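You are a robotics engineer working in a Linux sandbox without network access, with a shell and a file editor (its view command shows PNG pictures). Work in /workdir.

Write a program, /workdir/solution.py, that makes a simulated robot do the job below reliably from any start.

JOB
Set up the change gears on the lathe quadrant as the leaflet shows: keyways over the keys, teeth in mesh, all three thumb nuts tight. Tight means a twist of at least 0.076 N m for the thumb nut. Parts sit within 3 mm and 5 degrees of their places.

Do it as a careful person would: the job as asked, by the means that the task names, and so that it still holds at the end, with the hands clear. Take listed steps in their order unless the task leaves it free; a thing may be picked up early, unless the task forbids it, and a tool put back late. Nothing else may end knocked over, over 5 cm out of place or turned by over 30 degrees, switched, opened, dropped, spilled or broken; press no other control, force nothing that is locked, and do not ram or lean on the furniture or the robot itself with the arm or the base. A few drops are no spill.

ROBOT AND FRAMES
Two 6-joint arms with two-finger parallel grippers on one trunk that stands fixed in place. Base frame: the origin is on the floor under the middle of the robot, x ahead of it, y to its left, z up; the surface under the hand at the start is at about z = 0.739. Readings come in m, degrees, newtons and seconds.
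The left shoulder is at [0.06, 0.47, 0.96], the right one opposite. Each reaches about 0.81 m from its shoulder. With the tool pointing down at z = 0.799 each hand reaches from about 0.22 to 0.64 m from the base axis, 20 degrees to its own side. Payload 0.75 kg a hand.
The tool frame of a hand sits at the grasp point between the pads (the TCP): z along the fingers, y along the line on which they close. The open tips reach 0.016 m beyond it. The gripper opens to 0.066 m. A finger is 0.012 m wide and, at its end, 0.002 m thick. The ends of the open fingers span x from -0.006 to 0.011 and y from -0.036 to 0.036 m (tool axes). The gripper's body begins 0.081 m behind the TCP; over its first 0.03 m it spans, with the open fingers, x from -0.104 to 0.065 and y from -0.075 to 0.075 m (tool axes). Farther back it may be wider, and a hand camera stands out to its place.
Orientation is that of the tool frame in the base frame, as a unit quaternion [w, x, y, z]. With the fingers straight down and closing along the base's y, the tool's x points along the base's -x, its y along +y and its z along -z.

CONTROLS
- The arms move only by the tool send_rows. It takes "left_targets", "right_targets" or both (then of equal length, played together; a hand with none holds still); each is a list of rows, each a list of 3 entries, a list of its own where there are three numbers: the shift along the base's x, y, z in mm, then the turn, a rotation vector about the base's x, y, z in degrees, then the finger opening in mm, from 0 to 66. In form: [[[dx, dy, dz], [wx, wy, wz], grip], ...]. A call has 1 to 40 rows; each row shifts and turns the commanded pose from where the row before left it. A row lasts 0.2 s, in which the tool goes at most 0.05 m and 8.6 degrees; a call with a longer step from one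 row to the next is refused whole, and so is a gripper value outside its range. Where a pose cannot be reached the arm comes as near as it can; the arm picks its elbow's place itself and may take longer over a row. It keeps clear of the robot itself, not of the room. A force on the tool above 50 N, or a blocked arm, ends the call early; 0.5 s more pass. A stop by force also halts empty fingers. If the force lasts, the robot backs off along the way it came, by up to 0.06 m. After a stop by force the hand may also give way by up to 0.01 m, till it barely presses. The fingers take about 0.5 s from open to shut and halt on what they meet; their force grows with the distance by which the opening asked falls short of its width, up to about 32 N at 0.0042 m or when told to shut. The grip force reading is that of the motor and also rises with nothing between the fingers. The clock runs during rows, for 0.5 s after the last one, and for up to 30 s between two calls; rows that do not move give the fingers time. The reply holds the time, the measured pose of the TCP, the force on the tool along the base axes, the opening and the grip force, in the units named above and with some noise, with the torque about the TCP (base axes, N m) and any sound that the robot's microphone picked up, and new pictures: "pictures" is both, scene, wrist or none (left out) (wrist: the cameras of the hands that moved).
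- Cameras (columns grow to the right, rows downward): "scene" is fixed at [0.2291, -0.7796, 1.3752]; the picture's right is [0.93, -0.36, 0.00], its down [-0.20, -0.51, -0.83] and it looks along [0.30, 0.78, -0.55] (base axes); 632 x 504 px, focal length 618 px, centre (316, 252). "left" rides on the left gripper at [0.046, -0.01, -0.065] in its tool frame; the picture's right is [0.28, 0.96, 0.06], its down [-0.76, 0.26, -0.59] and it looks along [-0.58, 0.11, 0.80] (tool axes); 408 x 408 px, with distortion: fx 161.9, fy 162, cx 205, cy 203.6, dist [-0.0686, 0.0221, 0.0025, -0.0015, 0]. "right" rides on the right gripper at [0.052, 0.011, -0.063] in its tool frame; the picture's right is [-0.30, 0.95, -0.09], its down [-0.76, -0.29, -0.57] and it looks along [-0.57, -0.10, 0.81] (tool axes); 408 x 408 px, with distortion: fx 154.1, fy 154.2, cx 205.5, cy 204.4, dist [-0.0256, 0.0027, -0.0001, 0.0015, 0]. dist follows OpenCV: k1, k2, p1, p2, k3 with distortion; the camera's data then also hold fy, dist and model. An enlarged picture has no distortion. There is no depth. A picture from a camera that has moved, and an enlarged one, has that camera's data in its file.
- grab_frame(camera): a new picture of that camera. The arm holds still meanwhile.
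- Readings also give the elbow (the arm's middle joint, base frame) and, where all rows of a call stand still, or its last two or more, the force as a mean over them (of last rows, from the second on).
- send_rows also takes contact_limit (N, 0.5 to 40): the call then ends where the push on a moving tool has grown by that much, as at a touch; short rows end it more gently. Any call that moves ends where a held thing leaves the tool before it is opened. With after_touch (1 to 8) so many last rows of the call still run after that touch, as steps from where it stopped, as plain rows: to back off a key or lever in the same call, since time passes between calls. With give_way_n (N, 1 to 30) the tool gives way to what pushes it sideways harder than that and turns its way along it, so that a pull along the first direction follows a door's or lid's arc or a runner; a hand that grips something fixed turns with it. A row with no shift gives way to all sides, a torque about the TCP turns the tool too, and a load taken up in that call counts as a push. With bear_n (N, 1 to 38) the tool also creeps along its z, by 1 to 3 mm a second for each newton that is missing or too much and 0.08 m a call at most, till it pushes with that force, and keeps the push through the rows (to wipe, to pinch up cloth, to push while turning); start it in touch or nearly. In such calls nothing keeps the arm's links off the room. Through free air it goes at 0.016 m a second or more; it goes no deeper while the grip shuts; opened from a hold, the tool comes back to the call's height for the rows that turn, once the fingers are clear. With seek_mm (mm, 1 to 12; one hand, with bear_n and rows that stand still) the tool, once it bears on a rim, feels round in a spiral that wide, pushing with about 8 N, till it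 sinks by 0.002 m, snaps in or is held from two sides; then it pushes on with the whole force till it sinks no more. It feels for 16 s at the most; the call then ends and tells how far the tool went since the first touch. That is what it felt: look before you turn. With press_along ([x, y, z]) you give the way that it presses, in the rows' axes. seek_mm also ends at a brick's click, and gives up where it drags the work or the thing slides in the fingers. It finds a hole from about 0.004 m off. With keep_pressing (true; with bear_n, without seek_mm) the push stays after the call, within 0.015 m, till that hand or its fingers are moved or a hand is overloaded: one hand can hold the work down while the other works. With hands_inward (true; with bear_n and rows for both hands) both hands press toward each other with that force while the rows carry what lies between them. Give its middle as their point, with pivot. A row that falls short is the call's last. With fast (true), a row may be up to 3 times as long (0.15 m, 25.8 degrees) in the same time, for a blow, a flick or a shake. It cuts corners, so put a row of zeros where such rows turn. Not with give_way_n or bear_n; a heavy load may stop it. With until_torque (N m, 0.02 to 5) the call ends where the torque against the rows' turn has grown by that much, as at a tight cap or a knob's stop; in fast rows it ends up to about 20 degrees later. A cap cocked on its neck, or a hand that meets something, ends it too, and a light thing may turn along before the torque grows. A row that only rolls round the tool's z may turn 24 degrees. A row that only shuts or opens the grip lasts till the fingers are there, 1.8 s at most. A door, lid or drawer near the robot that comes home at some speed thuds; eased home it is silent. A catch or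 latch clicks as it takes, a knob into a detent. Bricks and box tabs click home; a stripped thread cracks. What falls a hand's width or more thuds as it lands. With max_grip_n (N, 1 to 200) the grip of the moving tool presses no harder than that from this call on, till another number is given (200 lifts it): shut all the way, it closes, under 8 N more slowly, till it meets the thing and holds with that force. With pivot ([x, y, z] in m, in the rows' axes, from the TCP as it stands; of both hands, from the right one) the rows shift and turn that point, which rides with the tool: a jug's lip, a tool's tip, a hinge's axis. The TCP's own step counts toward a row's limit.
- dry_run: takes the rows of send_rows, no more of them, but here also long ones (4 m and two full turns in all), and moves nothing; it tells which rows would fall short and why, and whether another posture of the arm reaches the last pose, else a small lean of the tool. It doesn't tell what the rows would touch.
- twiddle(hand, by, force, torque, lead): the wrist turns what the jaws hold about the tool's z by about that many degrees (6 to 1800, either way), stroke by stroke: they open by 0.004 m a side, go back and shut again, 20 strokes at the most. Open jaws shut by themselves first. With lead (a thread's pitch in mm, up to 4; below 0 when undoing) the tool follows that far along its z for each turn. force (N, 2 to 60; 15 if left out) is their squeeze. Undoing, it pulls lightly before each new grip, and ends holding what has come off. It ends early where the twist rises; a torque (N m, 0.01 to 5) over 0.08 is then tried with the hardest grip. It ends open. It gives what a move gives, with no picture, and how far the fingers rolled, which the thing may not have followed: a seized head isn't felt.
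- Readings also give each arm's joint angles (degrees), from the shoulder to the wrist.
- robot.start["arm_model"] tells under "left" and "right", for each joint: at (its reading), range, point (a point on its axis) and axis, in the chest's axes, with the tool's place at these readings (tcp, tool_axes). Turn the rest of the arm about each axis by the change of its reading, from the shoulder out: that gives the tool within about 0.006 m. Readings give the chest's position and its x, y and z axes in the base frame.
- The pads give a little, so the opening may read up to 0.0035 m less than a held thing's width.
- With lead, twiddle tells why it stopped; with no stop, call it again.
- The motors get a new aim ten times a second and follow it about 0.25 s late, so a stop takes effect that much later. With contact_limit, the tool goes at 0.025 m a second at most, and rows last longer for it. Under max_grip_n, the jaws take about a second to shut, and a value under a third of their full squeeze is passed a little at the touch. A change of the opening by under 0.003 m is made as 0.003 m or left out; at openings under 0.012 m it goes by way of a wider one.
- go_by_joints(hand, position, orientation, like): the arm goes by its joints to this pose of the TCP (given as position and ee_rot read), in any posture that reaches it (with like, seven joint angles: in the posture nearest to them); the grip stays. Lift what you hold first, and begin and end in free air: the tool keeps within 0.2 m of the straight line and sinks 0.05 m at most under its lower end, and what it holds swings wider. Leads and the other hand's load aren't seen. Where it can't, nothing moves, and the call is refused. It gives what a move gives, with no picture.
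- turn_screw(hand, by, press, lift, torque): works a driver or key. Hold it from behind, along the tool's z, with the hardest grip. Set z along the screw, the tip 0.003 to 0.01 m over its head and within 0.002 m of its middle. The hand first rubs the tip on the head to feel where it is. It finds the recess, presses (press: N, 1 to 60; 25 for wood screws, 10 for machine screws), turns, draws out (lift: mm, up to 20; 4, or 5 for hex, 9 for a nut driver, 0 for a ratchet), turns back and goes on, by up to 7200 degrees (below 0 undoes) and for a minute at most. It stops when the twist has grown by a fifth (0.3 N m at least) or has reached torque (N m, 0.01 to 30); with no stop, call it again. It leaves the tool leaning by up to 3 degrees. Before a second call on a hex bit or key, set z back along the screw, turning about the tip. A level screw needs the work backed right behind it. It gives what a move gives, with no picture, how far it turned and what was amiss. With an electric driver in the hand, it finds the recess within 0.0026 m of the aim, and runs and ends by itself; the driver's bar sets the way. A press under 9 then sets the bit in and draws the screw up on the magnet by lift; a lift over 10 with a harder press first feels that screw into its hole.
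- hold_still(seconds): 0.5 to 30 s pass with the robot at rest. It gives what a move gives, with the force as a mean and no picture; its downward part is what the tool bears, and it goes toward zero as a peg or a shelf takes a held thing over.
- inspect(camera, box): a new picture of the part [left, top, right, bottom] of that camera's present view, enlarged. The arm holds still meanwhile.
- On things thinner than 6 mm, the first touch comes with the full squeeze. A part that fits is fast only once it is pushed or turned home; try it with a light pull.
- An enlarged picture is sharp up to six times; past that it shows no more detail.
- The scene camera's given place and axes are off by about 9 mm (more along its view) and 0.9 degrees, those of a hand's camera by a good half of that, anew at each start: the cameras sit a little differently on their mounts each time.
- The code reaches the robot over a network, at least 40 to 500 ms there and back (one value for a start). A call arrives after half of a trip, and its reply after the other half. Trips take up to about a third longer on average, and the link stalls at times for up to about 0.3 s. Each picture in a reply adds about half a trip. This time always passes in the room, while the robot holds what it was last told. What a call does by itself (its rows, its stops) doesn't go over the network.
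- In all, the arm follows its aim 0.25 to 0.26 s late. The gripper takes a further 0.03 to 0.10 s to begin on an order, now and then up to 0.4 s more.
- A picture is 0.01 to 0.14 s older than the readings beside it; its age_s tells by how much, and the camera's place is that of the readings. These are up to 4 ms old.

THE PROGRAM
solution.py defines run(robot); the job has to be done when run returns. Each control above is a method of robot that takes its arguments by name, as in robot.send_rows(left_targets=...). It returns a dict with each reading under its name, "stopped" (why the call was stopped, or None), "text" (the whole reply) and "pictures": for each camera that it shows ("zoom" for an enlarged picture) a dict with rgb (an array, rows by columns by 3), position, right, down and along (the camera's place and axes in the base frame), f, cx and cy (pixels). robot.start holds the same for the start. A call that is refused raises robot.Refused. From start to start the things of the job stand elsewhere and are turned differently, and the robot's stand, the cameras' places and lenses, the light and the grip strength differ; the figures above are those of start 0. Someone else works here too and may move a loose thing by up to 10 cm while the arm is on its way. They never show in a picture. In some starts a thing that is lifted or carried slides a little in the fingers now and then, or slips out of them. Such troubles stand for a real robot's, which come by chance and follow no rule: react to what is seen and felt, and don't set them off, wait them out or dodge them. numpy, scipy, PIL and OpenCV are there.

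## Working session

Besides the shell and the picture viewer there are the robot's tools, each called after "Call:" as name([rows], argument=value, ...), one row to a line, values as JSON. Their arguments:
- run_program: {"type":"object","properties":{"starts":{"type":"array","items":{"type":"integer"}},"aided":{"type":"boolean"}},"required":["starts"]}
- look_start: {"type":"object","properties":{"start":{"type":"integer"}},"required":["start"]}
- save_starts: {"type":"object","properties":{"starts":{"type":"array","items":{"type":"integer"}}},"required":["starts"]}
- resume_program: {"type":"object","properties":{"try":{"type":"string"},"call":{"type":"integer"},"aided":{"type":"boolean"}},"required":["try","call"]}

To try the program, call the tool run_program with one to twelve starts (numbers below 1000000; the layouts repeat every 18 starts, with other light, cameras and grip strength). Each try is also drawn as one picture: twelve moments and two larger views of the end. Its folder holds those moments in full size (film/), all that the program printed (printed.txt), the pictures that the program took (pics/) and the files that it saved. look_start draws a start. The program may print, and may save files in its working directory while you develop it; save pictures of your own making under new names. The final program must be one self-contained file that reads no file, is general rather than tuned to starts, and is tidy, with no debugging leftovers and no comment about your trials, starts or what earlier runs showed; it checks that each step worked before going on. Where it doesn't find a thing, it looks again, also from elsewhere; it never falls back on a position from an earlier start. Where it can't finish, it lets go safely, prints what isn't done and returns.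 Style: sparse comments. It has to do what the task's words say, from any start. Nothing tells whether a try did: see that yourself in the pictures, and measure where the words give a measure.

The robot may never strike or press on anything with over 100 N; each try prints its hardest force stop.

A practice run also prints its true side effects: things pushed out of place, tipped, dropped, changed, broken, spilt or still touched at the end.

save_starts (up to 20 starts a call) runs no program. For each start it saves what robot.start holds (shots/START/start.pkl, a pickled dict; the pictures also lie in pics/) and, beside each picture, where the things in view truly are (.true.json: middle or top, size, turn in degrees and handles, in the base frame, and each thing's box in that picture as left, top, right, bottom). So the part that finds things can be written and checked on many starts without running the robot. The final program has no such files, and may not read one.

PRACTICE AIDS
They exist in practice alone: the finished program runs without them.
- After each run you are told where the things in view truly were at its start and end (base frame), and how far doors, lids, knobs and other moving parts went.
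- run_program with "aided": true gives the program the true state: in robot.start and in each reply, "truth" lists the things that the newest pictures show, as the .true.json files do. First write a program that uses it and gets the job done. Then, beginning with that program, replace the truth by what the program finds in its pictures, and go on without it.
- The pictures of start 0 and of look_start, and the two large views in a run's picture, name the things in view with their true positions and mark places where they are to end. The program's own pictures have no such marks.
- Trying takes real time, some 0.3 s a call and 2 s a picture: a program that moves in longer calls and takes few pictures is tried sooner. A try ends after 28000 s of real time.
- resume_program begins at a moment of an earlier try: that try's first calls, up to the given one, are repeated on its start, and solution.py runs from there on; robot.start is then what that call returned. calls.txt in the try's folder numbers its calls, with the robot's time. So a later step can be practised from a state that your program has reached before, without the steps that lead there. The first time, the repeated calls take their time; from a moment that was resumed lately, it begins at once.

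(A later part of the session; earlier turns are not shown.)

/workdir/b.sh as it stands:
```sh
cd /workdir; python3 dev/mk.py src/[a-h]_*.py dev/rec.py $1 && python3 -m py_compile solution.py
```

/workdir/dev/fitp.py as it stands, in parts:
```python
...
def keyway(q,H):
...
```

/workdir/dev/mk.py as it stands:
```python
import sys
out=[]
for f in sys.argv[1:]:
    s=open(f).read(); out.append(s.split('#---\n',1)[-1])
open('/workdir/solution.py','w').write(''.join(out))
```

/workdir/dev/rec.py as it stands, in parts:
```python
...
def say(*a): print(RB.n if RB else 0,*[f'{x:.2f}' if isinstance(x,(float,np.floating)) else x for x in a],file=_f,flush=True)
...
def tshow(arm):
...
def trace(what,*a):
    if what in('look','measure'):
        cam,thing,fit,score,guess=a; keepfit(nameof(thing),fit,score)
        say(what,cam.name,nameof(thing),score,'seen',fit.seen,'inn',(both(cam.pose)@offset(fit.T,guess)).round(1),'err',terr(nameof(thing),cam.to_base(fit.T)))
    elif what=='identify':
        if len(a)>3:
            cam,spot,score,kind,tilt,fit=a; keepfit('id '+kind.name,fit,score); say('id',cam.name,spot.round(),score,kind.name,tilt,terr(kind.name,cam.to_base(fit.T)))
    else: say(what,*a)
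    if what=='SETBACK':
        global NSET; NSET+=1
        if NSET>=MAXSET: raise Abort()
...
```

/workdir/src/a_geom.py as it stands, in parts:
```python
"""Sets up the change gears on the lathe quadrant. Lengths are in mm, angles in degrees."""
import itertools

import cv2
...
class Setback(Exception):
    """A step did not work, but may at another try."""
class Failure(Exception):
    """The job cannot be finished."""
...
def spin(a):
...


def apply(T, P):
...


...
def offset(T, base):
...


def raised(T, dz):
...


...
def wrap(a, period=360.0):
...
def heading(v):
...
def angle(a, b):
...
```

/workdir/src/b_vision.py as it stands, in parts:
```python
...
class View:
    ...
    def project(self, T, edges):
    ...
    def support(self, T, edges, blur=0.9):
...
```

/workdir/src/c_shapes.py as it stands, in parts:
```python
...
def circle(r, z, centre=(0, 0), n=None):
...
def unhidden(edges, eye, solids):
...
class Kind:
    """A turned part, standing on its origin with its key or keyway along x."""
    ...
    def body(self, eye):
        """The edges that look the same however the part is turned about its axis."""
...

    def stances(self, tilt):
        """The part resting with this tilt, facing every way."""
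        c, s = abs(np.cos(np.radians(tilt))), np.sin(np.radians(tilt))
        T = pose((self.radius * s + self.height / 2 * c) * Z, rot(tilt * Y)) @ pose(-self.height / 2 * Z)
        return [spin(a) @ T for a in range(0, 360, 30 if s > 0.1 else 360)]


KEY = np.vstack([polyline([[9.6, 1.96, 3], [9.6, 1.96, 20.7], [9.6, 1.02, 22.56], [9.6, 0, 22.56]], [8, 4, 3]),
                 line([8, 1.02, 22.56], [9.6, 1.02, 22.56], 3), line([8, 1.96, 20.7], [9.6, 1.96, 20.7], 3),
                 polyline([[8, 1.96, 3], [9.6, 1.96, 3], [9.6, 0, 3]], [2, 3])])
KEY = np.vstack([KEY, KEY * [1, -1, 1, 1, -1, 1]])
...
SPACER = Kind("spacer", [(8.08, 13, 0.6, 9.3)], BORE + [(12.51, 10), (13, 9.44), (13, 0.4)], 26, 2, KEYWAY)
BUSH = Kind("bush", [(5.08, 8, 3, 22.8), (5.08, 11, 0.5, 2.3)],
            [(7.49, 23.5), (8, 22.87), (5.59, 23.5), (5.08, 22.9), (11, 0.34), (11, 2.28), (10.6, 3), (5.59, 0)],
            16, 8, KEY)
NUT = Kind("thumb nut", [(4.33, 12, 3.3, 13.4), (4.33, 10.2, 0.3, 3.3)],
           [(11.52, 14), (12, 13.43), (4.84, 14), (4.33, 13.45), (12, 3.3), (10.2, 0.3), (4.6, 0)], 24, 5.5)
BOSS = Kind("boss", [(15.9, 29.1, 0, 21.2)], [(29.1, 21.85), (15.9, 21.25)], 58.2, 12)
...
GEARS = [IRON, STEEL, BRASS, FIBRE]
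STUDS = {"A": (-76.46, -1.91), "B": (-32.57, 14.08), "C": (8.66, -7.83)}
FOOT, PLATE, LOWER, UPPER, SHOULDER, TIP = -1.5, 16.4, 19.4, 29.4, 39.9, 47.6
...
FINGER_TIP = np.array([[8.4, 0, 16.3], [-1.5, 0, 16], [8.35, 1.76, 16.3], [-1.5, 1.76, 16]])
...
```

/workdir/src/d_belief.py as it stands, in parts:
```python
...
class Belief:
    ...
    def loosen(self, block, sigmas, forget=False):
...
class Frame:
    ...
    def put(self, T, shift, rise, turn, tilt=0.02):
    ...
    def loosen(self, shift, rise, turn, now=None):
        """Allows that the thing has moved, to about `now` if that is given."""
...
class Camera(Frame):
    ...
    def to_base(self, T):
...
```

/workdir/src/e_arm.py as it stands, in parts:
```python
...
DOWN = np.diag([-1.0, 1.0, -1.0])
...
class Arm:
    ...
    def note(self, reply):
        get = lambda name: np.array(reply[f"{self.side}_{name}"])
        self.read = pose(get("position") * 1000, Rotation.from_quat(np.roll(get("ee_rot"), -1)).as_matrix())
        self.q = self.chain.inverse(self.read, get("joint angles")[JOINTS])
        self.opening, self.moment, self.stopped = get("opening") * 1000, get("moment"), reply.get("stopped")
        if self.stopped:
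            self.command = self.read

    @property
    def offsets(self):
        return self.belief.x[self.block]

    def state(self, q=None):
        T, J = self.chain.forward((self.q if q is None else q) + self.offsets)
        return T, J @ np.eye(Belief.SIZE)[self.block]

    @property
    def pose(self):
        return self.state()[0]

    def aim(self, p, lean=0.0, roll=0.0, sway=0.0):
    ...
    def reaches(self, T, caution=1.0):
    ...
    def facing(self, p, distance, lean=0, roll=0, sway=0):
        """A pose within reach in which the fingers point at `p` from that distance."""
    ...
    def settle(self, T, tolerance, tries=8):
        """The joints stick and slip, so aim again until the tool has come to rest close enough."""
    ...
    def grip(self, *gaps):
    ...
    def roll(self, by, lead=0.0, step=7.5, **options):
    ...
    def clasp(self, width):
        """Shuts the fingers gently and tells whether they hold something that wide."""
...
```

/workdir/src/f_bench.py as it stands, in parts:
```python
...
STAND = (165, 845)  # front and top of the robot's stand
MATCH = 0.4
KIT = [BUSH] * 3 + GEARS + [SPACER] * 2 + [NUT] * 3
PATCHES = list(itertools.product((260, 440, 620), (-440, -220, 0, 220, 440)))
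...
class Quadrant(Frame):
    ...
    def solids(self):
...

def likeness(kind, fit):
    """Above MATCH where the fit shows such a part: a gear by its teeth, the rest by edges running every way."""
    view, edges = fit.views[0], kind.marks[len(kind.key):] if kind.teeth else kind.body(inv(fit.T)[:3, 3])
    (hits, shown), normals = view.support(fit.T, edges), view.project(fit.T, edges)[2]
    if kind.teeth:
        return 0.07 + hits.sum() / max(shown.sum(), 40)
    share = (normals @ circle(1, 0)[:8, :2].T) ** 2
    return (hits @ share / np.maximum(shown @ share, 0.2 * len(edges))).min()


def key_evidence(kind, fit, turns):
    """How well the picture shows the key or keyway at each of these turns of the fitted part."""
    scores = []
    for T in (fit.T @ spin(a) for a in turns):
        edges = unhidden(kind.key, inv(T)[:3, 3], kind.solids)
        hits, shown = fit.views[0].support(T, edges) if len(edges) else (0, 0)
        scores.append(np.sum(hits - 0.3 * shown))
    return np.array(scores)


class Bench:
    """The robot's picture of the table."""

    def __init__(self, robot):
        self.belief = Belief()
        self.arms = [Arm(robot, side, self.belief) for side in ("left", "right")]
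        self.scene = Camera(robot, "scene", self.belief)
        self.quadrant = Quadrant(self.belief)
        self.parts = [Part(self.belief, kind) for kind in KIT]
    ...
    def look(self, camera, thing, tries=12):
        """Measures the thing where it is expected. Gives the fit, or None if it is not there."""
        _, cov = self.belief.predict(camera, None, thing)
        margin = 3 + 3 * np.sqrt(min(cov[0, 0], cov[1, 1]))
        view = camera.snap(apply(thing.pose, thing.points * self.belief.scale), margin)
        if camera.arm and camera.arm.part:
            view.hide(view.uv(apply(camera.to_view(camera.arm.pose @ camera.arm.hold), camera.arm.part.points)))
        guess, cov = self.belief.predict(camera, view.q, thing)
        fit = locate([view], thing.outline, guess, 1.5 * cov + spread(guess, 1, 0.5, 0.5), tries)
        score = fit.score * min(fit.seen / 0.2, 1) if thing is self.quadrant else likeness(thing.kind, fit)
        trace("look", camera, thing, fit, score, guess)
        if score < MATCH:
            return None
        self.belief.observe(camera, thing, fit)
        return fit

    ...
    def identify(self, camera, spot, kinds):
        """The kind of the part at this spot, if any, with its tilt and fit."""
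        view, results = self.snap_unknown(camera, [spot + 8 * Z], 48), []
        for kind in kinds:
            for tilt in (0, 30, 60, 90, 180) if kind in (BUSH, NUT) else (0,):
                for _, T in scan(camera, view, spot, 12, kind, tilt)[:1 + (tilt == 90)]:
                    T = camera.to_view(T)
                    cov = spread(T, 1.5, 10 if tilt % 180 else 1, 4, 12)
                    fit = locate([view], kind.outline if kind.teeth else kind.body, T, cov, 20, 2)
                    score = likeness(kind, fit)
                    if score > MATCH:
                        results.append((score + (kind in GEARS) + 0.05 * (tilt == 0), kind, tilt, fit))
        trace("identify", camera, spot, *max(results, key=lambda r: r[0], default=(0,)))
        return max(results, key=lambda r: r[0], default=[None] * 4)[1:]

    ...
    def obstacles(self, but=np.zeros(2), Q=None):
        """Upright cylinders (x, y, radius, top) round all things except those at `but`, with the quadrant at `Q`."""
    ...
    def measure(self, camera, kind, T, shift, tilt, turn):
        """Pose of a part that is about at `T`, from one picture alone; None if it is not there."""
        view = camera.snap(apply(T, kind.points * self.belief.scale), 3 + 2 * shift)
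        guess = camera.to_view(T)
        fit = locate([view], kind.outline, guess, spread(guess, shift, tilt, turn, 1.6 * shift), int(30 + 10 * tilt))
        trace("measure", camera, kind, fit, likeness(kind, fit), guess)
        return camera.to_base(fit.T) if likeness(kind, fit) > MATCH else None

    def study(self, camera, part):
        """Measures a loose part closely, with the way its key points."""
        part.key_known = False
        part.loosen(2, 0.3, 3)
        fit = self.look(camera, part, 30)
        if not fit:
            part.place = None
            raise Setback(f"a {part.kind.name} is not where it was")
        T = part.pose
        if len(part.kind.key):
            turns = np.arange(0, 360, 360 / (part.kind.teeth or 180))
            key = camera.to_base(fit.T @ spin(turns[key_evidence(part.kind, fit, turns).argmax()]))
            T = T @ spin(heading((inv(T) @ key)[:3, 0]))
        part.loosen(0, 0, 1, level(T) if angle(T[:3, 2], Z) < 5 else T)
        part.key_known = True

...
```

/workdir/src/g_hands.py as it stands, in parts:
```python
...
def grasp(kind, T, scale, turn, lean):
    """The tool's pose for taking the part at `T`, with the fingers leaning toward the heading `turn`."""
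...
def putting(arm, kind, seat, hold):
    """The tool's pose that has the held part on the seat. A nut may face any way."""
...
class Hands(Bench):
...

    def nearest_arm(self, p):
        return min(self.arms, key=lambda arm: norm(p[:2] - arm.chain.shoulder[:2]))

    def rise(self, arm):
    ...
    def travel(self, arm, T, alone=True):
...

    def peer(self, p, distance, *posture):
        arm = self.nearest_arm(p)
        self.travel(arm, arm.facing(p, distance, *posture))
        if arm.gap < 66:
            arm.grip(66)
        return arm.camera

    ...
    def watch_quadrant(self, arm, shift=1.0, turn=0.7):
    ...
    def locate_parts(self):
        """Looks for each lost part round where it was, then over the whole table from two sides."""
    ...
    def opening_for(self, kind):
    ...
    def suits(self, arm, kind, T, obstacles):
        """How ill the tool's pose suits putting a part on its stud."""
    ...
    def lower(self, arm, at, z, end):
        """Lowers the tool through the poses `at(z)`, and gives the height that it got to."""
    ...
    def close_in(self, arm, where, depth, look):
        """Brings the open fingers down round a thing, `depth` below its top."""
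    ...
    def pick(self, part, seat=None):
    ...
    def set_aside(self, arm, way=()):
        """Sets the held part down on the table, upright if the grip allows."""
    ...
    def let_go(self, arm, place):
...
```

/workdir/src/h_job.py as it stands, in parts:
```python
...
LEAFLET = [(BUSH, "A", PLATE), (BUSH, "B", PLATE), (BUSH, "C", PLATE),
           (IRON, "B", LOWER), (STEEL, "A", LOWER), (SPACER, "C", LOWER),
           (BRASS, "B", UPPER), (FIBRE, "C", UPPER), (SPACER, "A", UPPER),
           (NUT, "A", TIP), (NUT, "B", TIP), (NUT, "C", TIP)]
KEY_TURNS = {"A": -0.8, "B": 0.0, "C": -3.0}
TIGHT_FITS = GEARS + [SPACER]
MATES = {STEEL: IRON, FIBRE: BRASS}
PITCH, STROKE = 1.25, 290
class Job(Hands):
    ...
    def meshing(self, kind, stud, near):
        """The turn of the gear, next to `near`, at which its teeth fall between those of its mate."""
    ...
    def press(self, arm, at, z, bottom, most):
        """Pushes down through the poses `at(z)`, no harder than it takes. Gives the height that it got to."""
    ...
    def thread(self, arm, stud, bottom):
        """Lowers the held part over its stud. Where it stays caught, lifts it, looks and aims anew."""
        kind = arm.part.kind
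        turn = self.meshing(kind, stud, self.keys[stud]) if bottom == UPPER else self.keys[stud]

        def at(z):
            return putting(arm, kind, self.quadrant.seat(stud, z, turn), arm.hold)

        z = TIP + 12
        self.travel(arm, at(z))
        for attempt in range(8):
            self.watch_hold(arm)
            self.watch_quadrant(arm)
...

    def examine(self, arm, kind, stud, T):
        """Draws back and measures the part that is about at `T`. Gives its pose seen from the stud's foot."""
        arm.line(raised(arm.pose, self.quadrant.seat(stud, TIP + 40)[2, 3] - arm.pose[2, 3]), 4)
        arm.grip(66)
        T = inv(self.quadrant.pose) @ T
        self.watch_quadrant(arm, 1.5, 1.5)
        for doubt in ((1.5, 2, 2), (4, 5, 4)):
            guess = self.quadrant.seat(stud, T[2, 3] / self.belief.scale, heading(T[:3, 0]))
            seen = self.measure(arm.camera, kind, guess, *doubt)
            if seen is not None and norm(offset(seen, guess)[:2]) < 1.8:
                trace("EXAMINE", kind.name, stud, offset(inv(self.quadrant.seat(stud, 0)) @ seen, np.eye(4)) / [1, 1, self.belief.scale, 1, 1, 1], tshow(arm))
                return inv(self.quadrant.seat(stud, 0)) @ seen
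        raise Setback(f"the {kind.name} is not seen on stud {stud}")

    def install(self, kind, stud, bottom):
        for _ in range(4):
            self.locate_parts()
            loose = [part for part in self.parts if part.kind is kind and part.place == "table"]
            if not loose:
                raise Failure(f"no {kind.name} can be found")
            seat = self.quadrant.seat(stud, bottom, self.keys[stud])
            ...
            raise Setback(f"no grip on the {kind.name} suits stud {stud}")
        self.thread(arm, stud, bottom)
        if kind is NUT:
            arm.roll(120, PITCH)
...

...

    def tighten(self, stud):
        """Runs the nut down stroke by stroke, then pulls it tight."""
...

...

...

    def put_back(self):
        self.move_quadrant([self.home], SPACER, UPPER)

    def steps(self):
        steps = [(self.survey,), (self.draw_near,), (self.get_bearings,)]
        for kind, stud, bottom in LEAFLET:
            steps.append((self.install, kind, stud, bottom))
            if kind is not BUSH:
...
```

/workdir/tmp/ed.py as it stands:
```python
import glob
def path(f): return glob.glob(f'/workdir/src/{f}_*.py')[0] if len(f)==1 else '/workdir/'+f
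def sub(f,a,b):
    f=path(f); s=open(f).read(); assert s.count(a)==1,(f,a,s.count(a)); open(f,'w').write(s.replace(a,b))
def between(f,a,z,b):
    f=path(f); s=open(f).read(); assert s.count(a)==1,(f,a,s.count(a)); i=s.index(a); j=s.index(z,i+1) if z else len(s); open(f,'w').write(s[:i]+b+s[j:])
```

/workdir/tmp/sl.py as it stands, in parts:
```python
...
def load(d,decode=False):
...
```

View /workdir/tmp/a.png

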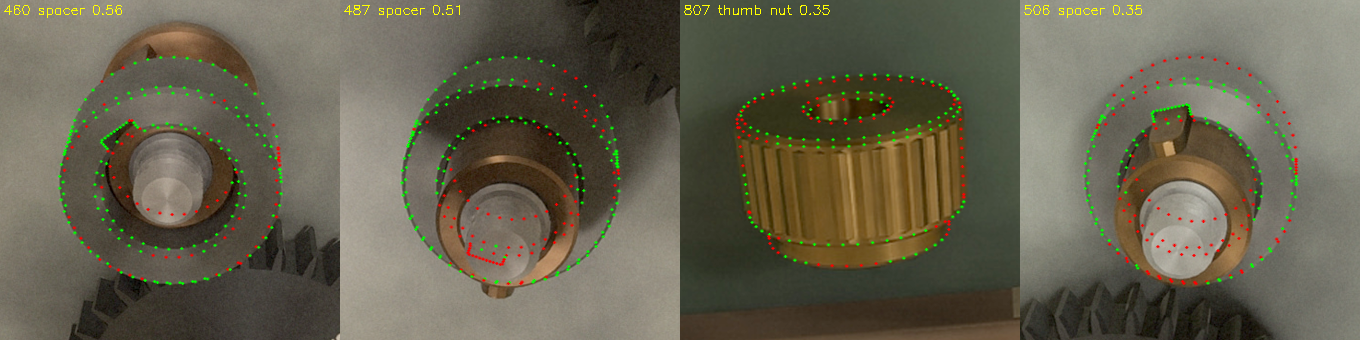

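```bash
cd /workdir; tmp/o 038_start3 'rolled|pull|TIGHT|stroke' | cut -c1-110; cd tmp; python3 - <<'E'
from sl import *
for e in load('038_start3'):
    if e[0]=='send_rows' and 793<=e[1]<=800:
        r=e[3]; n=[t for t in r['truth'] if 'nut' in t['name'] and t['centre'][0]<.3]; q=[t for t in r['truth'] if 'quad' in t['name']]
        print(e[1],r['left_moment'],r['left_force'],r['left_grasp_force'],r['left_joint angles'][4:],n[0]['yaw'] if n else '',q[0]['yaw'] if q else '')
print(n)
E
```

```text
738 stroke A 46.36 [-0.4 0.5 -0.3 -0.1 0.2 -0.1]
740 rolled -146.90 0.08 23.90 False F0 q-101 nut 289,56 796 y-17 t0
749 stroke A 45.24 [-0.1 -0.2 1.3 0.2 -0. 0.1]
751 rolled -147.45 0.11 23.60 False F-0 q-101 nut 290,55 795 y55 t0
758 stroke A 44.46 [0.1 0.6 -0.2 0. 0.2 0.1]
760 rolled -147.23 0.09 23.40 False F0 q-100 nut 289,56 794 y123 t0
772 stroke A 43.37 [-0.4 1.1 0.4 0.1 0.1 0.1]
774 rolled -147.55 0.13 23.90 False F2 q-100 nut 288,58 793 y-162 t0
782 stroke A 42.34 [0.5 0.1 0.2 -0.1 -0. 0.2]
784 rolled -147.89 0.17 23.40 False F0 q-100 nut 288,59 792 y-91 t0
792 stroke A 41.39 [0.1 0.4 0.7 0.2 0.1 0.1]
794 rolled 128.59 -0.18 23.90 True F-0 q-100 nut 288,59 792 y-100 t0
795 pull 125.64 0.14 23.90 F0 q-100 nut 288,59 792 y-103 t0
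796 pull 122.04 0.30 23.90 F0 q-100 nut 288,59 792 y-103 t0
797 pull 117.31 0.17 23.60 F-0 q-100 nut 288,59 792 y-103 t0
798 pull 113.40 0.28 23.40 F-0 q-100 nut 288,59 792 y-103 t0
799 pull 109.46 0.28 23.40 F-0 q-100 nut 288,59 792 y-103 t0
800 pull 105.99 0.45 23.40 F0 q-100 nut 288,59 792 y-103 t0
804 TIGHT A 41.07 F0 q-100 nut 288,59 792 y-103 t0
793 [-0.09, -0.03, 0.04] [-2.8, 7.3, -0.6] 31.8 [-2.0, 58.5, 142.1] 169.0 -100.0
794 [0.13, 0.1, -0.18] [1.8, -2.9, -0.1] 32.3 [-2.0, 58.5, 128.5] 160.0 -100.0
795 [-0.11, -0.15, 0.14] [-0.1, 2.5, 0.2] 32.9 [-2.0, 58.5, 125.7] 157.0 -100.0
796 [-0.12, -0.12, 0.3] [-1.8, 1.4, 0.2] 32.4 [-1.8, 58.5, 122.0] 157.0 -100.0
797 [-0.08, -0.09, 0.17] [-1.2, 2.6, -0.4] 31.7 [-1.7, 58.5, 117.4] 157.0 -100.0
798 [-0.08, -0.14, 0.28] [-2.2, 3.5, -0.3] 30.8 [-1.5, 58.5, 113.5] 157.0 -100.0
799 [-0.1, -0.15, 0.28] [-1.9, 3.5, -0.1] 30.8 [-1.3, 58.6, 109.4] 157.0 -100.0
800 [0.09, -0.04, 0.45] [-1.8, 2.5, 0.0] 31.3 [-1.4, 58.6, 106.0] 157.0 -100.0
[{'name': 'thumb nut', 'centre': [0.288, 0.059, 0.799], 'size': [0.025, 0.025, 0.015], 'yaw': 157.0, 'tilt': 0, 'foot_top_z': [0.792, 0.807]}]
```

```bash
cd /workdir/tmp; cat > e.py <<'E'
from ed import *
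sub('a','import itertools\n','import copy\nimport itertools\n')
sub('c','''    def stances(self''','''    def on_stud(self, z):
        """The part as it looks at that height on its stud, which fills the bore."""
        kind, core = copy.copy(self), [(self.solids[0, 2] - 0.1, SHOULDER), (3.9, TIP - 1.3)]
        kind.solids = np.vstack([self.solids] + [(0, 0, -1, r, 0, max(top - z, 1)) for r, top in core])
        return kind

    def stances(self''')
sub('c','(4.33, 10.2, 0.3, 3.3)','(4.33, 9.5, 0.3, 3.3)')
sub('c','(4.33, 12, 3.3, 13.4)','(4.33, 11.8, 3.3, 13.4)')
sub('c','(10.2, 0.3)','(9.5, 0.1)')
sub('c','''NUT = Kind(''','''BUSH_TOP = Kind("bush", [(5.08, 8, 13, 22.8)], [(7.49, 23.5), (8, 22.87), (5.59, 23.5)], 16, 8, KEY[KEY[:, 2] > 13])
NUT = Kind(''')
sub('f','MATCH = 0.4\n','MATCH = 0.33\n')
between('f','def likeness','class Bench','''def likeness(kind, fit):
    """Above MATCH where the fit shows such a part: a gear by its teeth, the rest by edges running every way."""
    view = fit.views[0]
    if kind.teeth:
        hits, shown = view.support(fit.T, kind.marks[len(kind.key):])
        return hits.sum() / max(shown.sum(), 40)
    edges = kind.body(inv(fit.T)[:3, 3])
    hits, shown = view.support(fit.T, edges, max(0.25 * view.f / norm(fit.T[:3, 3]), 0.9))
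    share = (view.project(fit.T, edges)[2] @ circle(1, 0)[:8, :2].T) ** 2
    return (hits @ share / np.maximum(shown @ share, 0.2 * len(edges))).min()


def keyed(kind, fit, most, margin=0.0):
    """The fitted pose, turned by up to `most` to where the picture best shows the key or keyway."""
    step, scored = 360 / (kind.teeth or 240), []
    for turn in step * np.arange(-(most // step), most // step + 1):
        T = fit.T @ spin(turn)
        edges = unhidden(kind.key, inv(T)[:3, 3], kind.solids)
        hits, shown = fit.views[0].support(T, edges) if len(edges) else (0, 0)
        scored.append((np.sum(hits - 0.3 * shown) + margin * (turn == 0) - 1e-4 * abs(turn), T))
    trace("keyed", kind.name, scored, step)
    return max(scored, key=lambda s: s[0])[1]


''')
sub('f','''score = fit.score * min(fit.seen / 0.2, 1) if''','''score = fit.score * min(fit.seen / 0.2, 0.9) if''')
sub('f','''                    if score > MATCH:
''','''                    if score > MATCH + 0.07 * (kind not in GEARS):
''')
sub('f','''        return camera.to_base(fit.T) if likeness''','''        return camera.to_base(keyed(kind, fit, 30, 3)) if likeness''')
between('f','''        T = part.pose
        if len(part.kind.key):''','        part.loosen(0, 0, 1,','''        T = part.pose @ spin(heading((inv(part.pose) @ camera.to_base(keyed(part.kind, fit, 180)))[:3, 0]))
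''')
sub('g','''    def peer(self, p, distance, *posture):
        arm = self.nearest_arm(p)
        self.travel(arm, arm.facing(p, distance, *posture))
''','''    def peer(self, p, distance, arm=None):
        arm = arm or self.nearest_arm(p)
        self.travel(arm, arm.facing(p, distance))
''')
sub('g','''    def nearest_arm''','''    @property
    def working(self):
        return min(self.arms, key=lambda arm: arm in self.resting)

    def nearest_arm''')
sub('h','''        turn = self.meshing(kind, stud, self.keys[stud]) if bottom == UPPER else self.keys[stud]
''','''        turn = self.keys[stud]
        if bottom == UPPER:
            turn += 0.8 * (self.meshing(kind, stud, turn) - turn)
''')
sub('h','''        kind = arm.part.kind
        turn = self.keys[stud]
''','''        kind, turn = arm.part.kind, self.keys[stud]
''')
between('h','    def examine','    def tighten','''    def examine(self, kind, stud, z):
        """Pose of the part that is about that high on the stud, seen from the stud's foot; None if it is not there."""
        camera = self.peer(self.quadrant.seat(stud, z + kind.height)[:3, 3], 70, self.working)
        self.watch_quadrant(camera.arm, 2.5, 2)
        for doubt in ((1.5, 2, 3), (4, 5, 5)):
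            guess = self.quadrant.seat(stud, z, self.keys[stud])
            T = self.measure(camera, kind.on_stud(z), guess, *doubt)
            if T is not None and norm(offset(T, guess)[:2]) < 2.5:
                T = inv(self.quadrant.seat(stud, 0)) @ T
                self.keys[stud] = heading(T[:3, 0])
                trace("EXAMINE", kind.name, stud, (offset(T, np.eye(4)) / [1, 1, self.belief.scale, 1, 1, 1]).round(1), tshow(camera.arm))
                return pose(T[:3, 3] / self.belief.scale, T)
        return None

    def nearest_part(self, kind, stud):
        self.locate_parts()
        loose = [part for part in self.parts if part.kind is kind and part.place == "table"]
        if not loose:
            raise Failure(f"no {kind.name} can be found")
        return min(loose, key=lambda part: norm(part.middle - self.quadrant.seat(stud, UPPER)[:3, 3]))

    def fetch(self, part, stud, bottom):
        """Puts the part on its stud, or, where the grip does not suit that, on the table for a better one."""
        kind, seat = part.kind, self.quadrant.seat(stud, bottom, self.keys[stud])
        arm = self.pick(part, seat)
        T = putting(arm, kind, seat, arm.hold)
        if self.suits(arm, kind, T, self.obstacles(seat[:3, 3])) > 60 or not arm.reaches(T, 0.4):
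            return self.set_aside(arm)
        self.thread(arm, stud, bottom)
        if kind is NUT:
            arm.roll(120, PITCH)
        self.let_go(arm, "table")

    def push_home(self, kind, stud, T, bottom):
        """Presses a tight part down its bush with the fingertips, nearer to its high side. Gives its new pose."""
        arm, aside, start = self.working, np.clip(np.degrees(T[2, 0]) * 3, -4, 4), max(T[2, 3], UPPER) + 4

        def at(z):
            seat = self.quadrant.seat(stud, z + kind.height, self.keys[stud]) @ pose(aside * (T[2, 3] < bottom + 4) * X)
            inward = seat[:3, 0] @ (seat[:3, 3] - arm.chain.shoulder) < 0
            return seat @ spin(180 * inward) @ pose(R=DOWN) @ pose(-FINGER_TIP.mean(0) * [1, 0, 1])

        self.travel(arm, at(TIP + 15))
        self.watch_quadrant(arm)
        arm.grip(*[(20.2 if kind is SPACER else 22) * self.belief.scale] * 3)
        arm.settle(at(start), 0.6, 5)
        z = self.lower(arm, at, start, bottom - 3)
        if z > bottom + 8:
            self.keys[stud] = self.meshing(kind, stud, self.keys[stud])
        z = self.press(arm, at, z, bottom, 42)
        return self.quadrant.seat(stud, max(z, bottom), self.keys[stud])

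    def mount(self, kind, stud, bottom):
        """Looks how far the part has got and does what is left, until it is seen on its seat."""
        pushes = 0
        for _ in range(12):
            part = self.nearest_part(kind, stud)
            if kind in MATES:
                self.examine(MATES[kind], "B", bottom)
            x, y, z = apply(inv(self.quadrant.seat(stud, 0)), part.pose[:3, 3]) / self.belief.scale
            T = self.examine(kind, stud, max(z, bottom)) if np.hypot(x, y) < 15 else None
            if T is None or T[2, 3] > {BUSH: PLATE + 2, NUT: TIP + 2}.get(kind, SHOULDER):
                if kind in TIGHT_FITS and T is None:
                    self.examine(BUSH_TOP, stud, PLATE)
                self.fetch(part, stud, bottom)
            elif kind in TIGHT_FITS and max(T[2, 3] - bottom - 0.5, angle(T[:3, 2], Z)) > 1 + 0.3 * min(pushes, 4):
                part.put(self.push_home(kind, stud, T, bottom), 3, 2, 5)
                pushes += 1
            else:
                if kind is NUT:
                    self.tighten(part, stud, T[2, 3])
                part.place = "stud"
                return self.quadrant.fitted.append((kind, np.r_[STUDS[stud], bottom]))
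        raise Setback(f"the {kind.name} does not go home on stud {stud}")

''')
between('h','    def tighten','    def put_back','''    def tighten(self, nut, stud, z):
        """Runs the nut down stroke by stroke, until on its seat it has twice stopped the turning fingers."""
        arm, scale, stops = self.nearest_arm(nut.middle), self.belief.scale, 0

        def where():
            seat = self.quadrant.seat(stud, z)
            return grasp(NUT, seat, scale, heading(seat[:3, 3] - arm.chain.shoulder) + STROKE / 2, 0)

        def look():
            nonlocal z
            self.watch_quadrant(arm, 1.5, 2)
            T = self.measure(arm.camera, NUT.on_stud(z), self.quadrant.seat(stud, z), 1, 0.5, 1)
            if T is None:
                raise Setback(f"the nut is not seen on stud {stud}")
            nut.put(T, 3, 2, 5)
            z = (T[2, 3] - self.quadrant.pose[2, 3]) / scale

        self.travel(arm, raised(where(), 30))
        arm.grip(self.opening_for(NUT))
        self.close_in(arm, where, 9, look)
        for _ in range(15):
            arm.settle(where(), 0.45)
            if not arm.clasp(NUT.width * scale):
                raise Setback(f"the fingers missed the nut on stud {stud}")
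            arm.roll(STROKE, PITCH, until_torque=0.06)
            trace("rolled", stud, z, arm.q[5], arm.moment[2], arm.opening, bool(arm.stopped), tshow(arm))
            stops = stops + 1 if arm.stopped and z < SHOULDER + 2.6 else 0
            if stops:
                arm.roll(np.clip(arm.q[5] + 168, 1, 30), step=4)
                trace("pull", arm.q[5], arm.moment[2], arm.opening, tshow(arm))
            arm.grip(self.opening_for(NUT))
            if stops == 2:
                return self.rise(arm)
            arm.roll(wrap(heading(arm.pose[:3, 1]) - heading(where()[:3, 1]) + 160) - 160, step=22)
            look()
        raise Setback(f"the nut on stud {stud} does not get tight")

''')
between('h','    def steps',None,'''    def steps(self):
        return ([(self.survey,), (self.draw_near,), (self.get_bearings,)] + [(self.mount, *item) for item in LEAFLET]
                + [(self.put_back,)])
''')
sub('h','(NUT, "A", TIP), (NUT, "B", TIP), (NUT, "C", TIP)','(NUT, "A", SHOULDER), (NUT, "B", SHOULDER), (NUT, "C", SHOULDER)')
sub('h','''        self.thread(arm, stud, bottom)
''','''        self.thread(arm, stud, TIP if kind is NUT else bottom)
''')
sub('dev/rec.py','''    elif what=='identify':''','''    elif what=='keyed':
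        name,sc,step=a; s=np.array([x[0] for x in sc]); i=s.argmax(); far=abs(np.arange(len(s))-i)*step>7
        if name!='thumb nut': say('keyed',name,(i-len(s)//2)*step,s[i],s[far&(abs(np.arange(len(s))-i)*step<353)].max())
    elif what=='identify':''')
E
python3 e.py; cd ..; sh b.sh
```

```text
(no output)
```

Call:
run_program(starts=[0,1,3,7,9,12], aided=true)

```text
start 0: the program ran to its end; ended at 1903 s after 1044 calls; force stops 0; side effects: none; picture: runs/039_start0/film.png
truly, at the start (base frame, m): lathe quadrant middle [0.55, 0.023, 0.765], turned -81.0 degrees; keyed bush middle [0.62, 0.425, 0.763], turned -94.0 degrees; keyed bush middle [0.436, 0.304, 0.763], turned 60.0 degrees; keyed bush middle [0.465, 0.25, 0.763], turned 175.0 degrees; small steel gear middle [0.619, -0.295, 0.764], turned -100.0 degrees; large iron gear middle [0.626, -0.396, 0.764], turned 123.0 degrees; small brass gear middle [0.617, 0.378, 0.764], turned -93.0 degrees; large fibre gear middle [0.617, 0.278, 0.764], turned -58.0 degrees; gear spacer middle [0.537, 0.328, 0.764], turned 180.0 degrees; gear spacer middle [0.542, -0.351, 0.764], turned -176.0 degrees; thumb nut middle [0.462, -0.278, 0.758], turned -136.0 degrees; thumb nut middle [0.627, -0.218, 0.746], turned -31.0 degrees; thumb nut middle [0.471, -0.201, 0.746], turned -59.0 degrees; gear parts board middle [0.547, 0.328, 0.751], turned -90.0 degrees; gear parts board middle [0.552, -0.35, 0.751], turned -86.0 degrees
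truly, at the end (base frame, m): lathe quadrant middle [0.289, -0.013, 0.765], turned -81.0 degrees; keyed bush middle [0.283, -0.023, 0.77], turned -84.0 degrees; keyed bush middle [0.298, 0.023, 0.77], turned -80.0 degrees; keyed bush middle [0.274, 0.066, 0.77], turned -83.0 degrees; small steel gear middle [0.274, 0.066, 0.766], turned -83.0 degrees; small brass gear middle [0.298, 0.023, 0.777], turned -80.0 degrees; large fibre gear middle [0.283, -0.023, 0.777], turned -84.0 degrees; gear spacer middle [0.275, 0.066, 0.777], turned -83.0 degrees; thumb nut middle [0.703, -0.164, 0.746], turned -34.0 degrees; thumb nut middle [0.274, 0.066, 0.791], turned -119.0 degrees; gear leaflet middle [0.833, -0.003, 0.871], turned -87.0 degrees; gear parts board middle [0.552, -0.35, 0.751], turned -86.0 degrees; gear parts board middle [0.547, 0.328, 0.751], turned -90.0 degrees
truly, parts that move: brown postal box left back ear turns from 90 (shut) to 0 (open) degrees: 0 at the start, 0 to 0 on the way, 0 at the end; brown postal box left lid wing turns from 90 (shut) to 0 (open) degrees: 0 at the start, 0 to 0 on the way, 0 at the end

start 1: the program ran to its end; ended at 219 s after 146 calls; force stops 0; side effects: none; picture: runs/039_start1/film.png
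truly, at the start (base frame, m): lathe quadrant middle [0.535, -0.033, 0.759], turned -76.0 degrees; keyed bush middle [0.578, 0.344, 0.758], turned -147.0 degrees; keyed bush middle [0.455, 0.106, 0.746], turned 177.0 degrees; keyed bush middle [0.473, 0.192, 0.758], turned -134.0 degrees; small steel gear middle [0.577, -0.318, 0.759], turned -33.0 degrees; large iron gear middle [0.614, 0.188, 0.759], turned -27.0 degrees; small brass gear middle [0.628, 0.29, 0.759], turned 41.0 degrees; large fibre gear middle [0.581, -0.421, 0.759], turned 127.0 degrees; gear spacer middle [0.539, 0.25, 0.759], turned 172.0 degrees; gear spacer middle [0.496, -0.373, 0.759], turned -178.0 degrees; thumb nut middle [0.402, -0.321, 0.753], turned -91.0 degrees; thumb nut middle [0.51, -0.48, 0.753], turned -50.0 degrees; thumb nut middle [0.388, -0.415, 0.753], turned -46.0 degrees; gear parts board middle [0.549, 0.249, 0.746], turned -98.0 degrees; gear parts board middle [0.507, -0.373, 0.746], turned -88.0 degrees
truly, at the end (base frame, m): lathe quadrant middle [0.535, -0.033, 0.759], turned -76.0 degrees; keyed bush middle [0.578, 0.344, 0.758], turned -147.0 degrees; keyed bush middle [0.455, 0.108, 0.746], turned 177.0 degrees; keyed bush middle [0.473, 0.192, 0.758], turned -134.0 degrees; small steel gear middle [0.577, -0.318, 0.759], turned -33.0 degrees; large iron gear middle [0.614, 0.188, 0.759], turned -27.0 degrees; small brass gear middle [0.628, 0.29, 0.759], turned 41.0 degrees; large fibre gear middle [0.581, -0.421, 0.759], turned 127.0 degrees; gear spacer middle [0.539, 0.25, 0.759], turned 172.0 degrees; gear spacer middle [0.496, -0.373, 0.759], turned -178.0 degrees; thumb nut middle [0.402, -0.321, 0.753], turned -91.0 degrees; thumb nut middle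 [0.51, -0.48, 0.753], turned -50.0 degrees; thumb nut middle [0.388, -0.415, 0.753], turned -46.0 degrees; gear parts board middle [0.549, 0.249, 0.746], turned -98.0 degrees; gear parts board middle [0.507, -0.373, 0.746], turned -88.0 degrees; gear leaflet middle [0.796, -0.051, 0.866], turned -94.0 degrees
truly, parts that move: brown postal box left side turns from 90 (shut) to 0 (open) degrees: 0 at the start, 0 to 0 on the way, 0 at the end; brown postal box left front ear turns from 90 (shut) to 0 (open) degrees: 0 at the start, 0 to 0 on the way, 0 at the end

start 3: the program ran to its end; ended at 819 s after 555 calls; force stops 0; side effects: none; picture: runs/039_start3/film.png
truly, at the start (base frame, m): lathe quadrant middle [0.511, -0.031, 0.774], turned -91.0 degrees; keyed bush middle [0.458, 0.154, 0.773], turned -144.0 degrees; keyed bush middle [0.606, 0.355, 0.773], turned -15.0 degrees; keyed bush middle [0.425, 0.206, 0.773], turned -87.0 degrees; small steel gear middle [0.622, -0.291, 0.774], turned -6.0 degrees; large iron gear middle [0.578, 0.221, 0.774], turned 92.0 degrees; small brass gear middle [0.568, 0.324, 0.774], turned 37.0 degrees; large fibre gear middle [0.629, -0.394, 0.774], turned -50.0 degrees; gear spacer middle [0.491, 0.265, 0.774], turned -175.0 degrees; gear spacer middle [0.543, -0.348, 0.774], turned -176.0 degrees; thumb nut middle [0.484, -0.281, 0.768], turned -150.0 degrees; thumb nut middle [0.542, -0.428, 0.768], turned -150.0 degrees; thumb nut middle [0.394, -0.421, 0.761], turned -88.0 degrees; gear parts board middle [0.501, 0.266, 0.761], turned -85.0 degrees; gear parts board middle [0.554, -0.347, 0.761], turned -86.0 degrees
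truly, at the end (base frame, m): lathe quadrant middle [0.285, -0.032, 0.774], turned -89.0 degrees; keyed bush middle [0.282, 0.047, 0.779], turned -88.0 degrees; keyed bush middle [0.277, -0.041, 0.779], turned -93.0 degrees; keyed bush middle [0.299, 0.002, 0.779], turned -90.0 degrees; small steel gear middle [0.283, 0.045, 0.793], turned -90.0 degrees; large iron gear middle [0.299, 0.002, 0.775], turned -89.0 degrees; small brass gear middle [0.568, 0.324, 0.774], turned 37.0 degrees; large fibre gear middle [0.628, -0.394, 0.774], turned -50.0 degrees; gear spacer middle [0.491, 0.265, 0.774], turned -175.0 degrees; gear spacer middle [0.542, -0.348, 0.774], turned -176.0 degrees; thumb nut middle [0.483, -0.282, 0.768], turned -150.0 degrees; thumb nut middle [0.541, -0.428, 0.768], turned -150.0 degrees; thumb nut middle [0.394, -0.421, 0.761], turned -88.0 degrees; gear parts board middle [0.501, 0.266, 0.761], turned -85.0 degrees; gear parts board middle [0.552, -0.347, 0.761], turned -86.0 degrees; brown postal box left side middle [0.333, -0.774, 0.75], turned to 0.0 degrees (shut 90.0, open 0.0)
truly, parts that move: brown postal box left side turns from 90 (shut) to 0 (open) degrees: 0 at the start, 0 to 0 on the way, 0 at the end

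start 7: the program ran to its end; ended at 1348 s after 874 calls; force stops 0; side effects: none; picture: runs/039_start7/film.png
truly, at the start (base frame, m): lathe quadrant middle [0.529, -0.007, 0.768], turned -59.0 degrees; keyed bush middle [0.497, 0.246, 0.768], turned -51.0 degrees; keyed bush middle [0.432, 0.299, 0.768], turned -171.0 degrees; keyed bush middle [0.468, 0.166, 0.768], turned -174.0 degrees; small steel gear middle [0.618, 0.31, 0.77], turned -154.0 degrees; large iron gear middle [0.634, 0.208, 0.77], turned 25.0 degrees; small brass gear middle [0.596, -0.267, 0.77], turned -179.0 degrees; large fibre gear middle [0.598, -0.37, 0.77], turned -99.0 degrees; gear spacer middle [0.545, 0.245, 0.77], turned -135.0 degrees; gear spacer middle [0.515, -0.32, 0.77], turned -179.0 degrees; thumb nut middle [0.436, -0.239, 0.764], turned 69.0 degrees; thumb nut middle [0.391, -0.224, 0.764], turned -164.0 degrees; thumb nut middle [0.416, -0.28, 0.764], turned 33.0 degrees; gear parts board middle [0.525, -0.32, 0.757], turned -89.0 degrees; gear parts board middle [0.555, 0.247, 0.757], turned -81.0 degrees
truly, at the end (base frame, m): lathe quadrant middle [0.314, -0.02, 0.768], turned -55.0 degrees; keyed bush middle [0.313, -0.031, 0.773], turned -59.0 degrees; keyed bush middle [0.272, 0.039, 0.773], turned -54.0 degrees; small steel gear middle [0.272, 0.039, 0.77], turned -54.0 degrees; large iron gear middle [0.308, 0.013, 0.77], turned -59.0 degrees; small brass gear middle [0.309, 0.015, 0.786], turned -148.0 degrees; large fibre gear middle [0.598, -0.37, 0.77], turned -99.0 degrees; gear spacer middle [0.544, 0.245, 0.77], turned -135.0 degrees; gear spacer middle [0.313, -0.031, 0.77], turned -59.0 degrees; thumb nut middle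 [0.436, -0.239, 0.764], turned 69.0 degrees; thumb nut middle [0.391, -0.224, 0.764], turned -164.0 degrees; thumb nut middle [0.416, -0.279, 0.764], turned 33.0 degrees; gear parts board middle [0.554, 0.247, 0.757], turned -81.0 degrees; gear parts board middle [0.525, -0.32, 0.757], turned -89.0 degrees; brown postal box left side middle [0.315, -0.773, 0.746], turned to 0.0 degrees (shut 90.0, open 0.0); brown postal box left back ear middle [0.405, -0.777, 0.746], turned to 0.0 degrees (shut 90.0, open 0.0)
truly, parts that move: brown postal box left front ear turns from 90 (shut) to 0 (open) degrees: 0 at the start, 0 to 0 on the way, 0 at the end; brown postal box left side turns from 90 (shut) to 0 (open) degrees: 0 at the start, 0 to 0 on the way, 0 at the end; brown postal box left back ear turns from 90 (shut) to 0 (open) degrees: 0 at the start, 0 to 0 on the way, 0 at the end; brown postal box left lid wing turns from 90 (shut) to 0 (open) degrees: 0 at the start, 0 to 0 on the way, 0 at the end

start 9: the program ran to its end; ended at 420 s after 266 calls; force stops 0; side effects: gears base is still touched; picture: runs/039_start9/film.png
truly, at the start (base frame, m): lathe quadrant middle [0.544, -0.04, 0.771], turned -125.0 degrees; keyed bush middle [0.416, 0.061, 0.759], turned -94.0 degrees; keyed bush middle [0.454, 0.34, 0.77], turned -6.0 degrees; keyed bush middle [0.454, 0.217, 0.77], turned 36.0 degrees; small steel gear middle [0.613, 0.299, 0.772], turned 176.0 degrees; large iron gear middle [0.643, -0.366, 0.772], turned -34.0 degrees; small brass gear middle [0.633, -0.27, 0.772], turned 170.0 degrees; large fibre gear middle [0.605, 0.203, 0.772], turned -148.0 degrees; gear spacer middle [0.532, 0.257, 0.772], turned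 176.0 degrees; gear spacer middle [0.562, -0.326, 0.772], turned -174.0 degrees; thumb nut middle [0.463, -0.26, 0.766], turned 99.0 degrees; thumb nut middle [0.323, -0.114, 0.754], turned -132.0 degrees; thumb nut middle [0.516, -0.208, 0.754], turned 14.0 degrees; gear parts board middle [0.542, 0.256, 0.759], turned -94.0 degrees; gear parts board middle [0.571, -0.325, 0.759], turned -84.0 degrees
truly, at the end (base frame, m): lathe quadrant middle [0.313, -0.028, 0.771], turned -117.0 degrees; keyed bush middle [0.29, 0.267, 0.759], turned -68.0 degrees; keyed bush middle [0.454, 0.34, 0.77], turned -6.0 degrees; keyed bush middle [0.454, 0.217, 0.77], turned 36.0 degrees; small steel gear middle [0.613, 0.299, 0.772], turned 176.0 degrees; large iron gear middle [0.643, -0.366, 0.772], turned -34.0 degrees; small brass gear middle [0.633, -0.27, 0.772], turned 170.0 degrees; large fibre gear middle [0.605, 0.203, 0.772], turned -148.0 degrees; gear spacer middle [0.532, 0.257, 0.772], turned 176.0 degrees; gear spacer middle [0.562, -0.326, 0.772], turned -174.0 degrees; thumb nut middle [0.463, -0.26, 0.766], turned 99.0 degrees; thumb nut middle [0.286, -0.271, 0.754], turned -142.0 degrees; thumb nut middle [0.516, -0.208, 0.754], turned 14.0 degrees; gear parts board middle [0.542, 0.256, 0.759], turned -94.0 degrees; gear parts board middle [0.571, -0.325, 0.759], turned -84.0 degrees
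truly, parts that move: brown postal box left front ear turns from 90 (shut) to 0 (open) degrees: 0 at the start, 0 to 0 on the way, 0 at the end; brown postal box left side turns from 90 (shut) to 0 (open) degrees: 0 at the start, 0 to 0 on the way, 0 at the end

start 12: the program ran to its end; ended at 1516 s after 826 calls; force stops 0; side effects: none; picture: runs/039_start12/film.png
truly, at the start (base frame, m): lathe quadrant middle [0.56, -0.066, 0.757], turned -82.0 degrees; keyed bush middle [0.47, 0.257, 0.756], turned 134.0 degrees; keyed bush middle [0.438, 0.045, 0.743], turned -23.0 degrees; keyed bush middle [0.42, 0.189, 0.756], turned 12.0 degrees; small steel gear middle [0.673, -0.343, 0.757], turned 151.0 degrees; large iron gear middle [0.675, -0.446, 0.757], turned -39.0 degrees; small brass gear middle [0.607, 0.263, 0.757], turned 58.0 degrees; large fibre gear middle [0.586, 0.161, 0.757], turned -71.0 degrees; gear spacer middle [0.515, 0.228, 0.757], turned -68.0 degrees; gear spacer middle [0.591, -0.396, 0.757], turned 56.0 degrees; thumb nut middle [0.51, -0.346, 0.751], turned -157.0 degrees; thumb nut middle [0.44, -0.177, 0.738], turned -153.0 degrees; thumb nut middle [0.439, -0.344, 0.743], turned -112.0 degrees; gear parts board middle [0.602, -0.396, 0.743], turned -89.0 degrees; gear parts board middle [0.526, 0.226, 0.743], turned -101.0 degrees
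truly, at the end (base frame, m): lathe quadrant middle [0.298, -0.03, 0.757], turned -78.0 degrees; keyed bush middle [0.292, -0.041, 0.762], turned -81.0 degrees; keyed bush middle [0.305, 0.006, 0.762], turned -79.0 degrees; keyed bush middle [0.28, 0.048, 0.762], turned -77.0 degrees; small brass gear middle [0.306, 0.006, 0.769], turned -79.0 degrees; large fibre gear middle [0.586, 0.162, 0.757], turned -71.0 degrees; gear spacer middle [0.292, -0.041, 0.759], turned -79.0 degrees; gear spacer middle [0.588, -0.396, 0.757], turned 56.0 degrees; thumb nut middle [0.506, -0.346, 0.751], turned -158.0 degrees; thumb nut middle [0.288, -0.265, 0.738], turned -153.0 degrees; thumb nut middle [0.439, -0.344, 0.743], turned -112.0 degrees; gear parts board middle [0.525, 0.227, 0.743], turned -101.0 degrees; gear leaflet middle [0.86, -0.081, 0.864], turned -87.0 degrees; gear parts board middle [0.598, -0.396, 0.743], turned -89.0 degrees
truly, parts that move: brown postal box left lid wing turns from 90 (shut) to 0 (open) degrees: 0 at the start, 0 to 0 on the way, 0 at the end; brown postal box left back ear turns from 90 (shut) to 0 (open) degrees: 0 at the start, 0 to 0 on the way, 0 at the end
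```

```bash
cd /workdir; tmp/s 039; tmp/o 039_start0 'sliding|hold on' | sed 's/array//g' | cut -c1-150
```

```text
== 039_start0
104 [1 draw_near   ] the right hand has slipped off the quadrant
147 [1 draw_near   ] the right hand has slipped off the quadrant
1017 [14 mount thumb nut C] a thumb nut has moved
1022 [14 mount thumb nut C] a thumb nut is not where it was
1044 [14 mount thumb nut C] the fingers met something
1044 time 2437.64
== 039_start1
81 [1 draw_near   ] the fingers met something
97 [1 draw_near   ] the fingers met something
115 [1 draw_near   ] the fingers met something
130 [1 draw_near   ] the fingers met something
146 [1 draw_near   ] the fingers met something
146 time 151.19
== 039_start12
151 [1 draw_near   ] the fingers met something
183 [1 draw_near   ] the fingers met something
217 [1 draw_near   ] the right hand has slipped off the quadrant
257 [1 draw_near   ] the right hand has slipped off the quadrant
826 [10 mount fibre gear C] the fingers met something
826 time 1332.86
== 039_start3
109 [1 draw_near   ] the right hand has slipped off the quadrant
232 [4 mount bush B 16.4] a bush has moved
238 [4 mount bush B 16.4] a bush is not where it was
432 [7 mount steel gear A] stopped in row 11 (right hand): the held thing left the tool; the commanded pose
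555 [7 mount steel gear A] a steel gear is not where it was
555 time 700.29
== 039_start7
118 [1 draw_near   ] the right hand has slipped off the quadrant
359 [6 mount iron gear B] a iron gear has moved
369 [6 mount iron gear B] a iron gear is not where it was
687 [9 mount brass gear B] a brass gear is not where it was
    raise Failure(f"no {kind.name} can be found")
<run_path>.Failure: no brass gear can be found
874 time 1227.29
== 039_start9
78 [1 draw_near   ] a bush has moved
85 [1 draw_near   ] a bush is not where it was
189 [1 draw_near   ] the right hand has slipped off the quadrant
228 [1 draw_near   ] the right hand has slipped off the quadrant
266 [1 draw_near   ] the fingers met something
266 time 304.52
71 hold on left 5.49 8 8 25.00 -90.00 0.91
71 hold on right 10.30 8 8 40.01 80.00 0.92
100 sliding [4. 6. 0.] [(([0., 1., 0.]), ([-2., -3., -0.])), (([-5., -5., 3.]), ([-3., -4., -2.]))] 10.40 F0 q-81 
102 sliding [6. 6. 1.] [(([0., 1., -0.]), ([-5., -7., 0.])), (([-8., -9., 6.]), ([-7., -8., -5.]))] 10.40 F0 q-81 
106 hold on left 4.81 5 5 19.99 -90.00 0.82
106 hold on right 4.75 5 5 20.01 90.00 0.87
139 sliding [8. 7. 1.] [(([1., -0., -0.]), ([-3., -4., 0.])), (([-8., -8., 3.]), ([-6., -4., -2.]))] 10.40 F0 q-79 
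141 sliding [5. 5. 2.] [(([1., -0., -0.]), ([-5., -7., 0.])), (([-10., -9., 6.]), ([-10., -8., -6.]))] 10.40 F0 q-79 
143 sliding [7. 3. 1.] [(([1., -0., -1.]), ([-8., -9., 1.])), (([-11., -11., 7.]), ([-15., -10., -10.]))] 10.40 F0 q-79 
145 sliding [4. 3. 2.] [(([1., -0., -1.]), ([-9., -10., 1.])), (([-10., -12., 7.]), ([-19., -12., -15.]))] 10.40 F0 q-79 
149 hold on left 5.15 1 1 24.99 -90.00 0.66
149 hold on right 5.24 1 1 25.01 90.00 0.64
180 sliding [9. 5. 3.] [(([2., -1., -0.]), ([-3., -3., 0.])), (([-8., -8., 5.]), ([-8., -4., -3.]))] 10.40 F0 q-78 
182 sliding [7. 4. 3.] [(([2., -1., 0.]), ([-4., -5., 0.])), (([-9., -8., 5.]), ([-15., -7., -6.]))] 10.40 F0 q-78 
```

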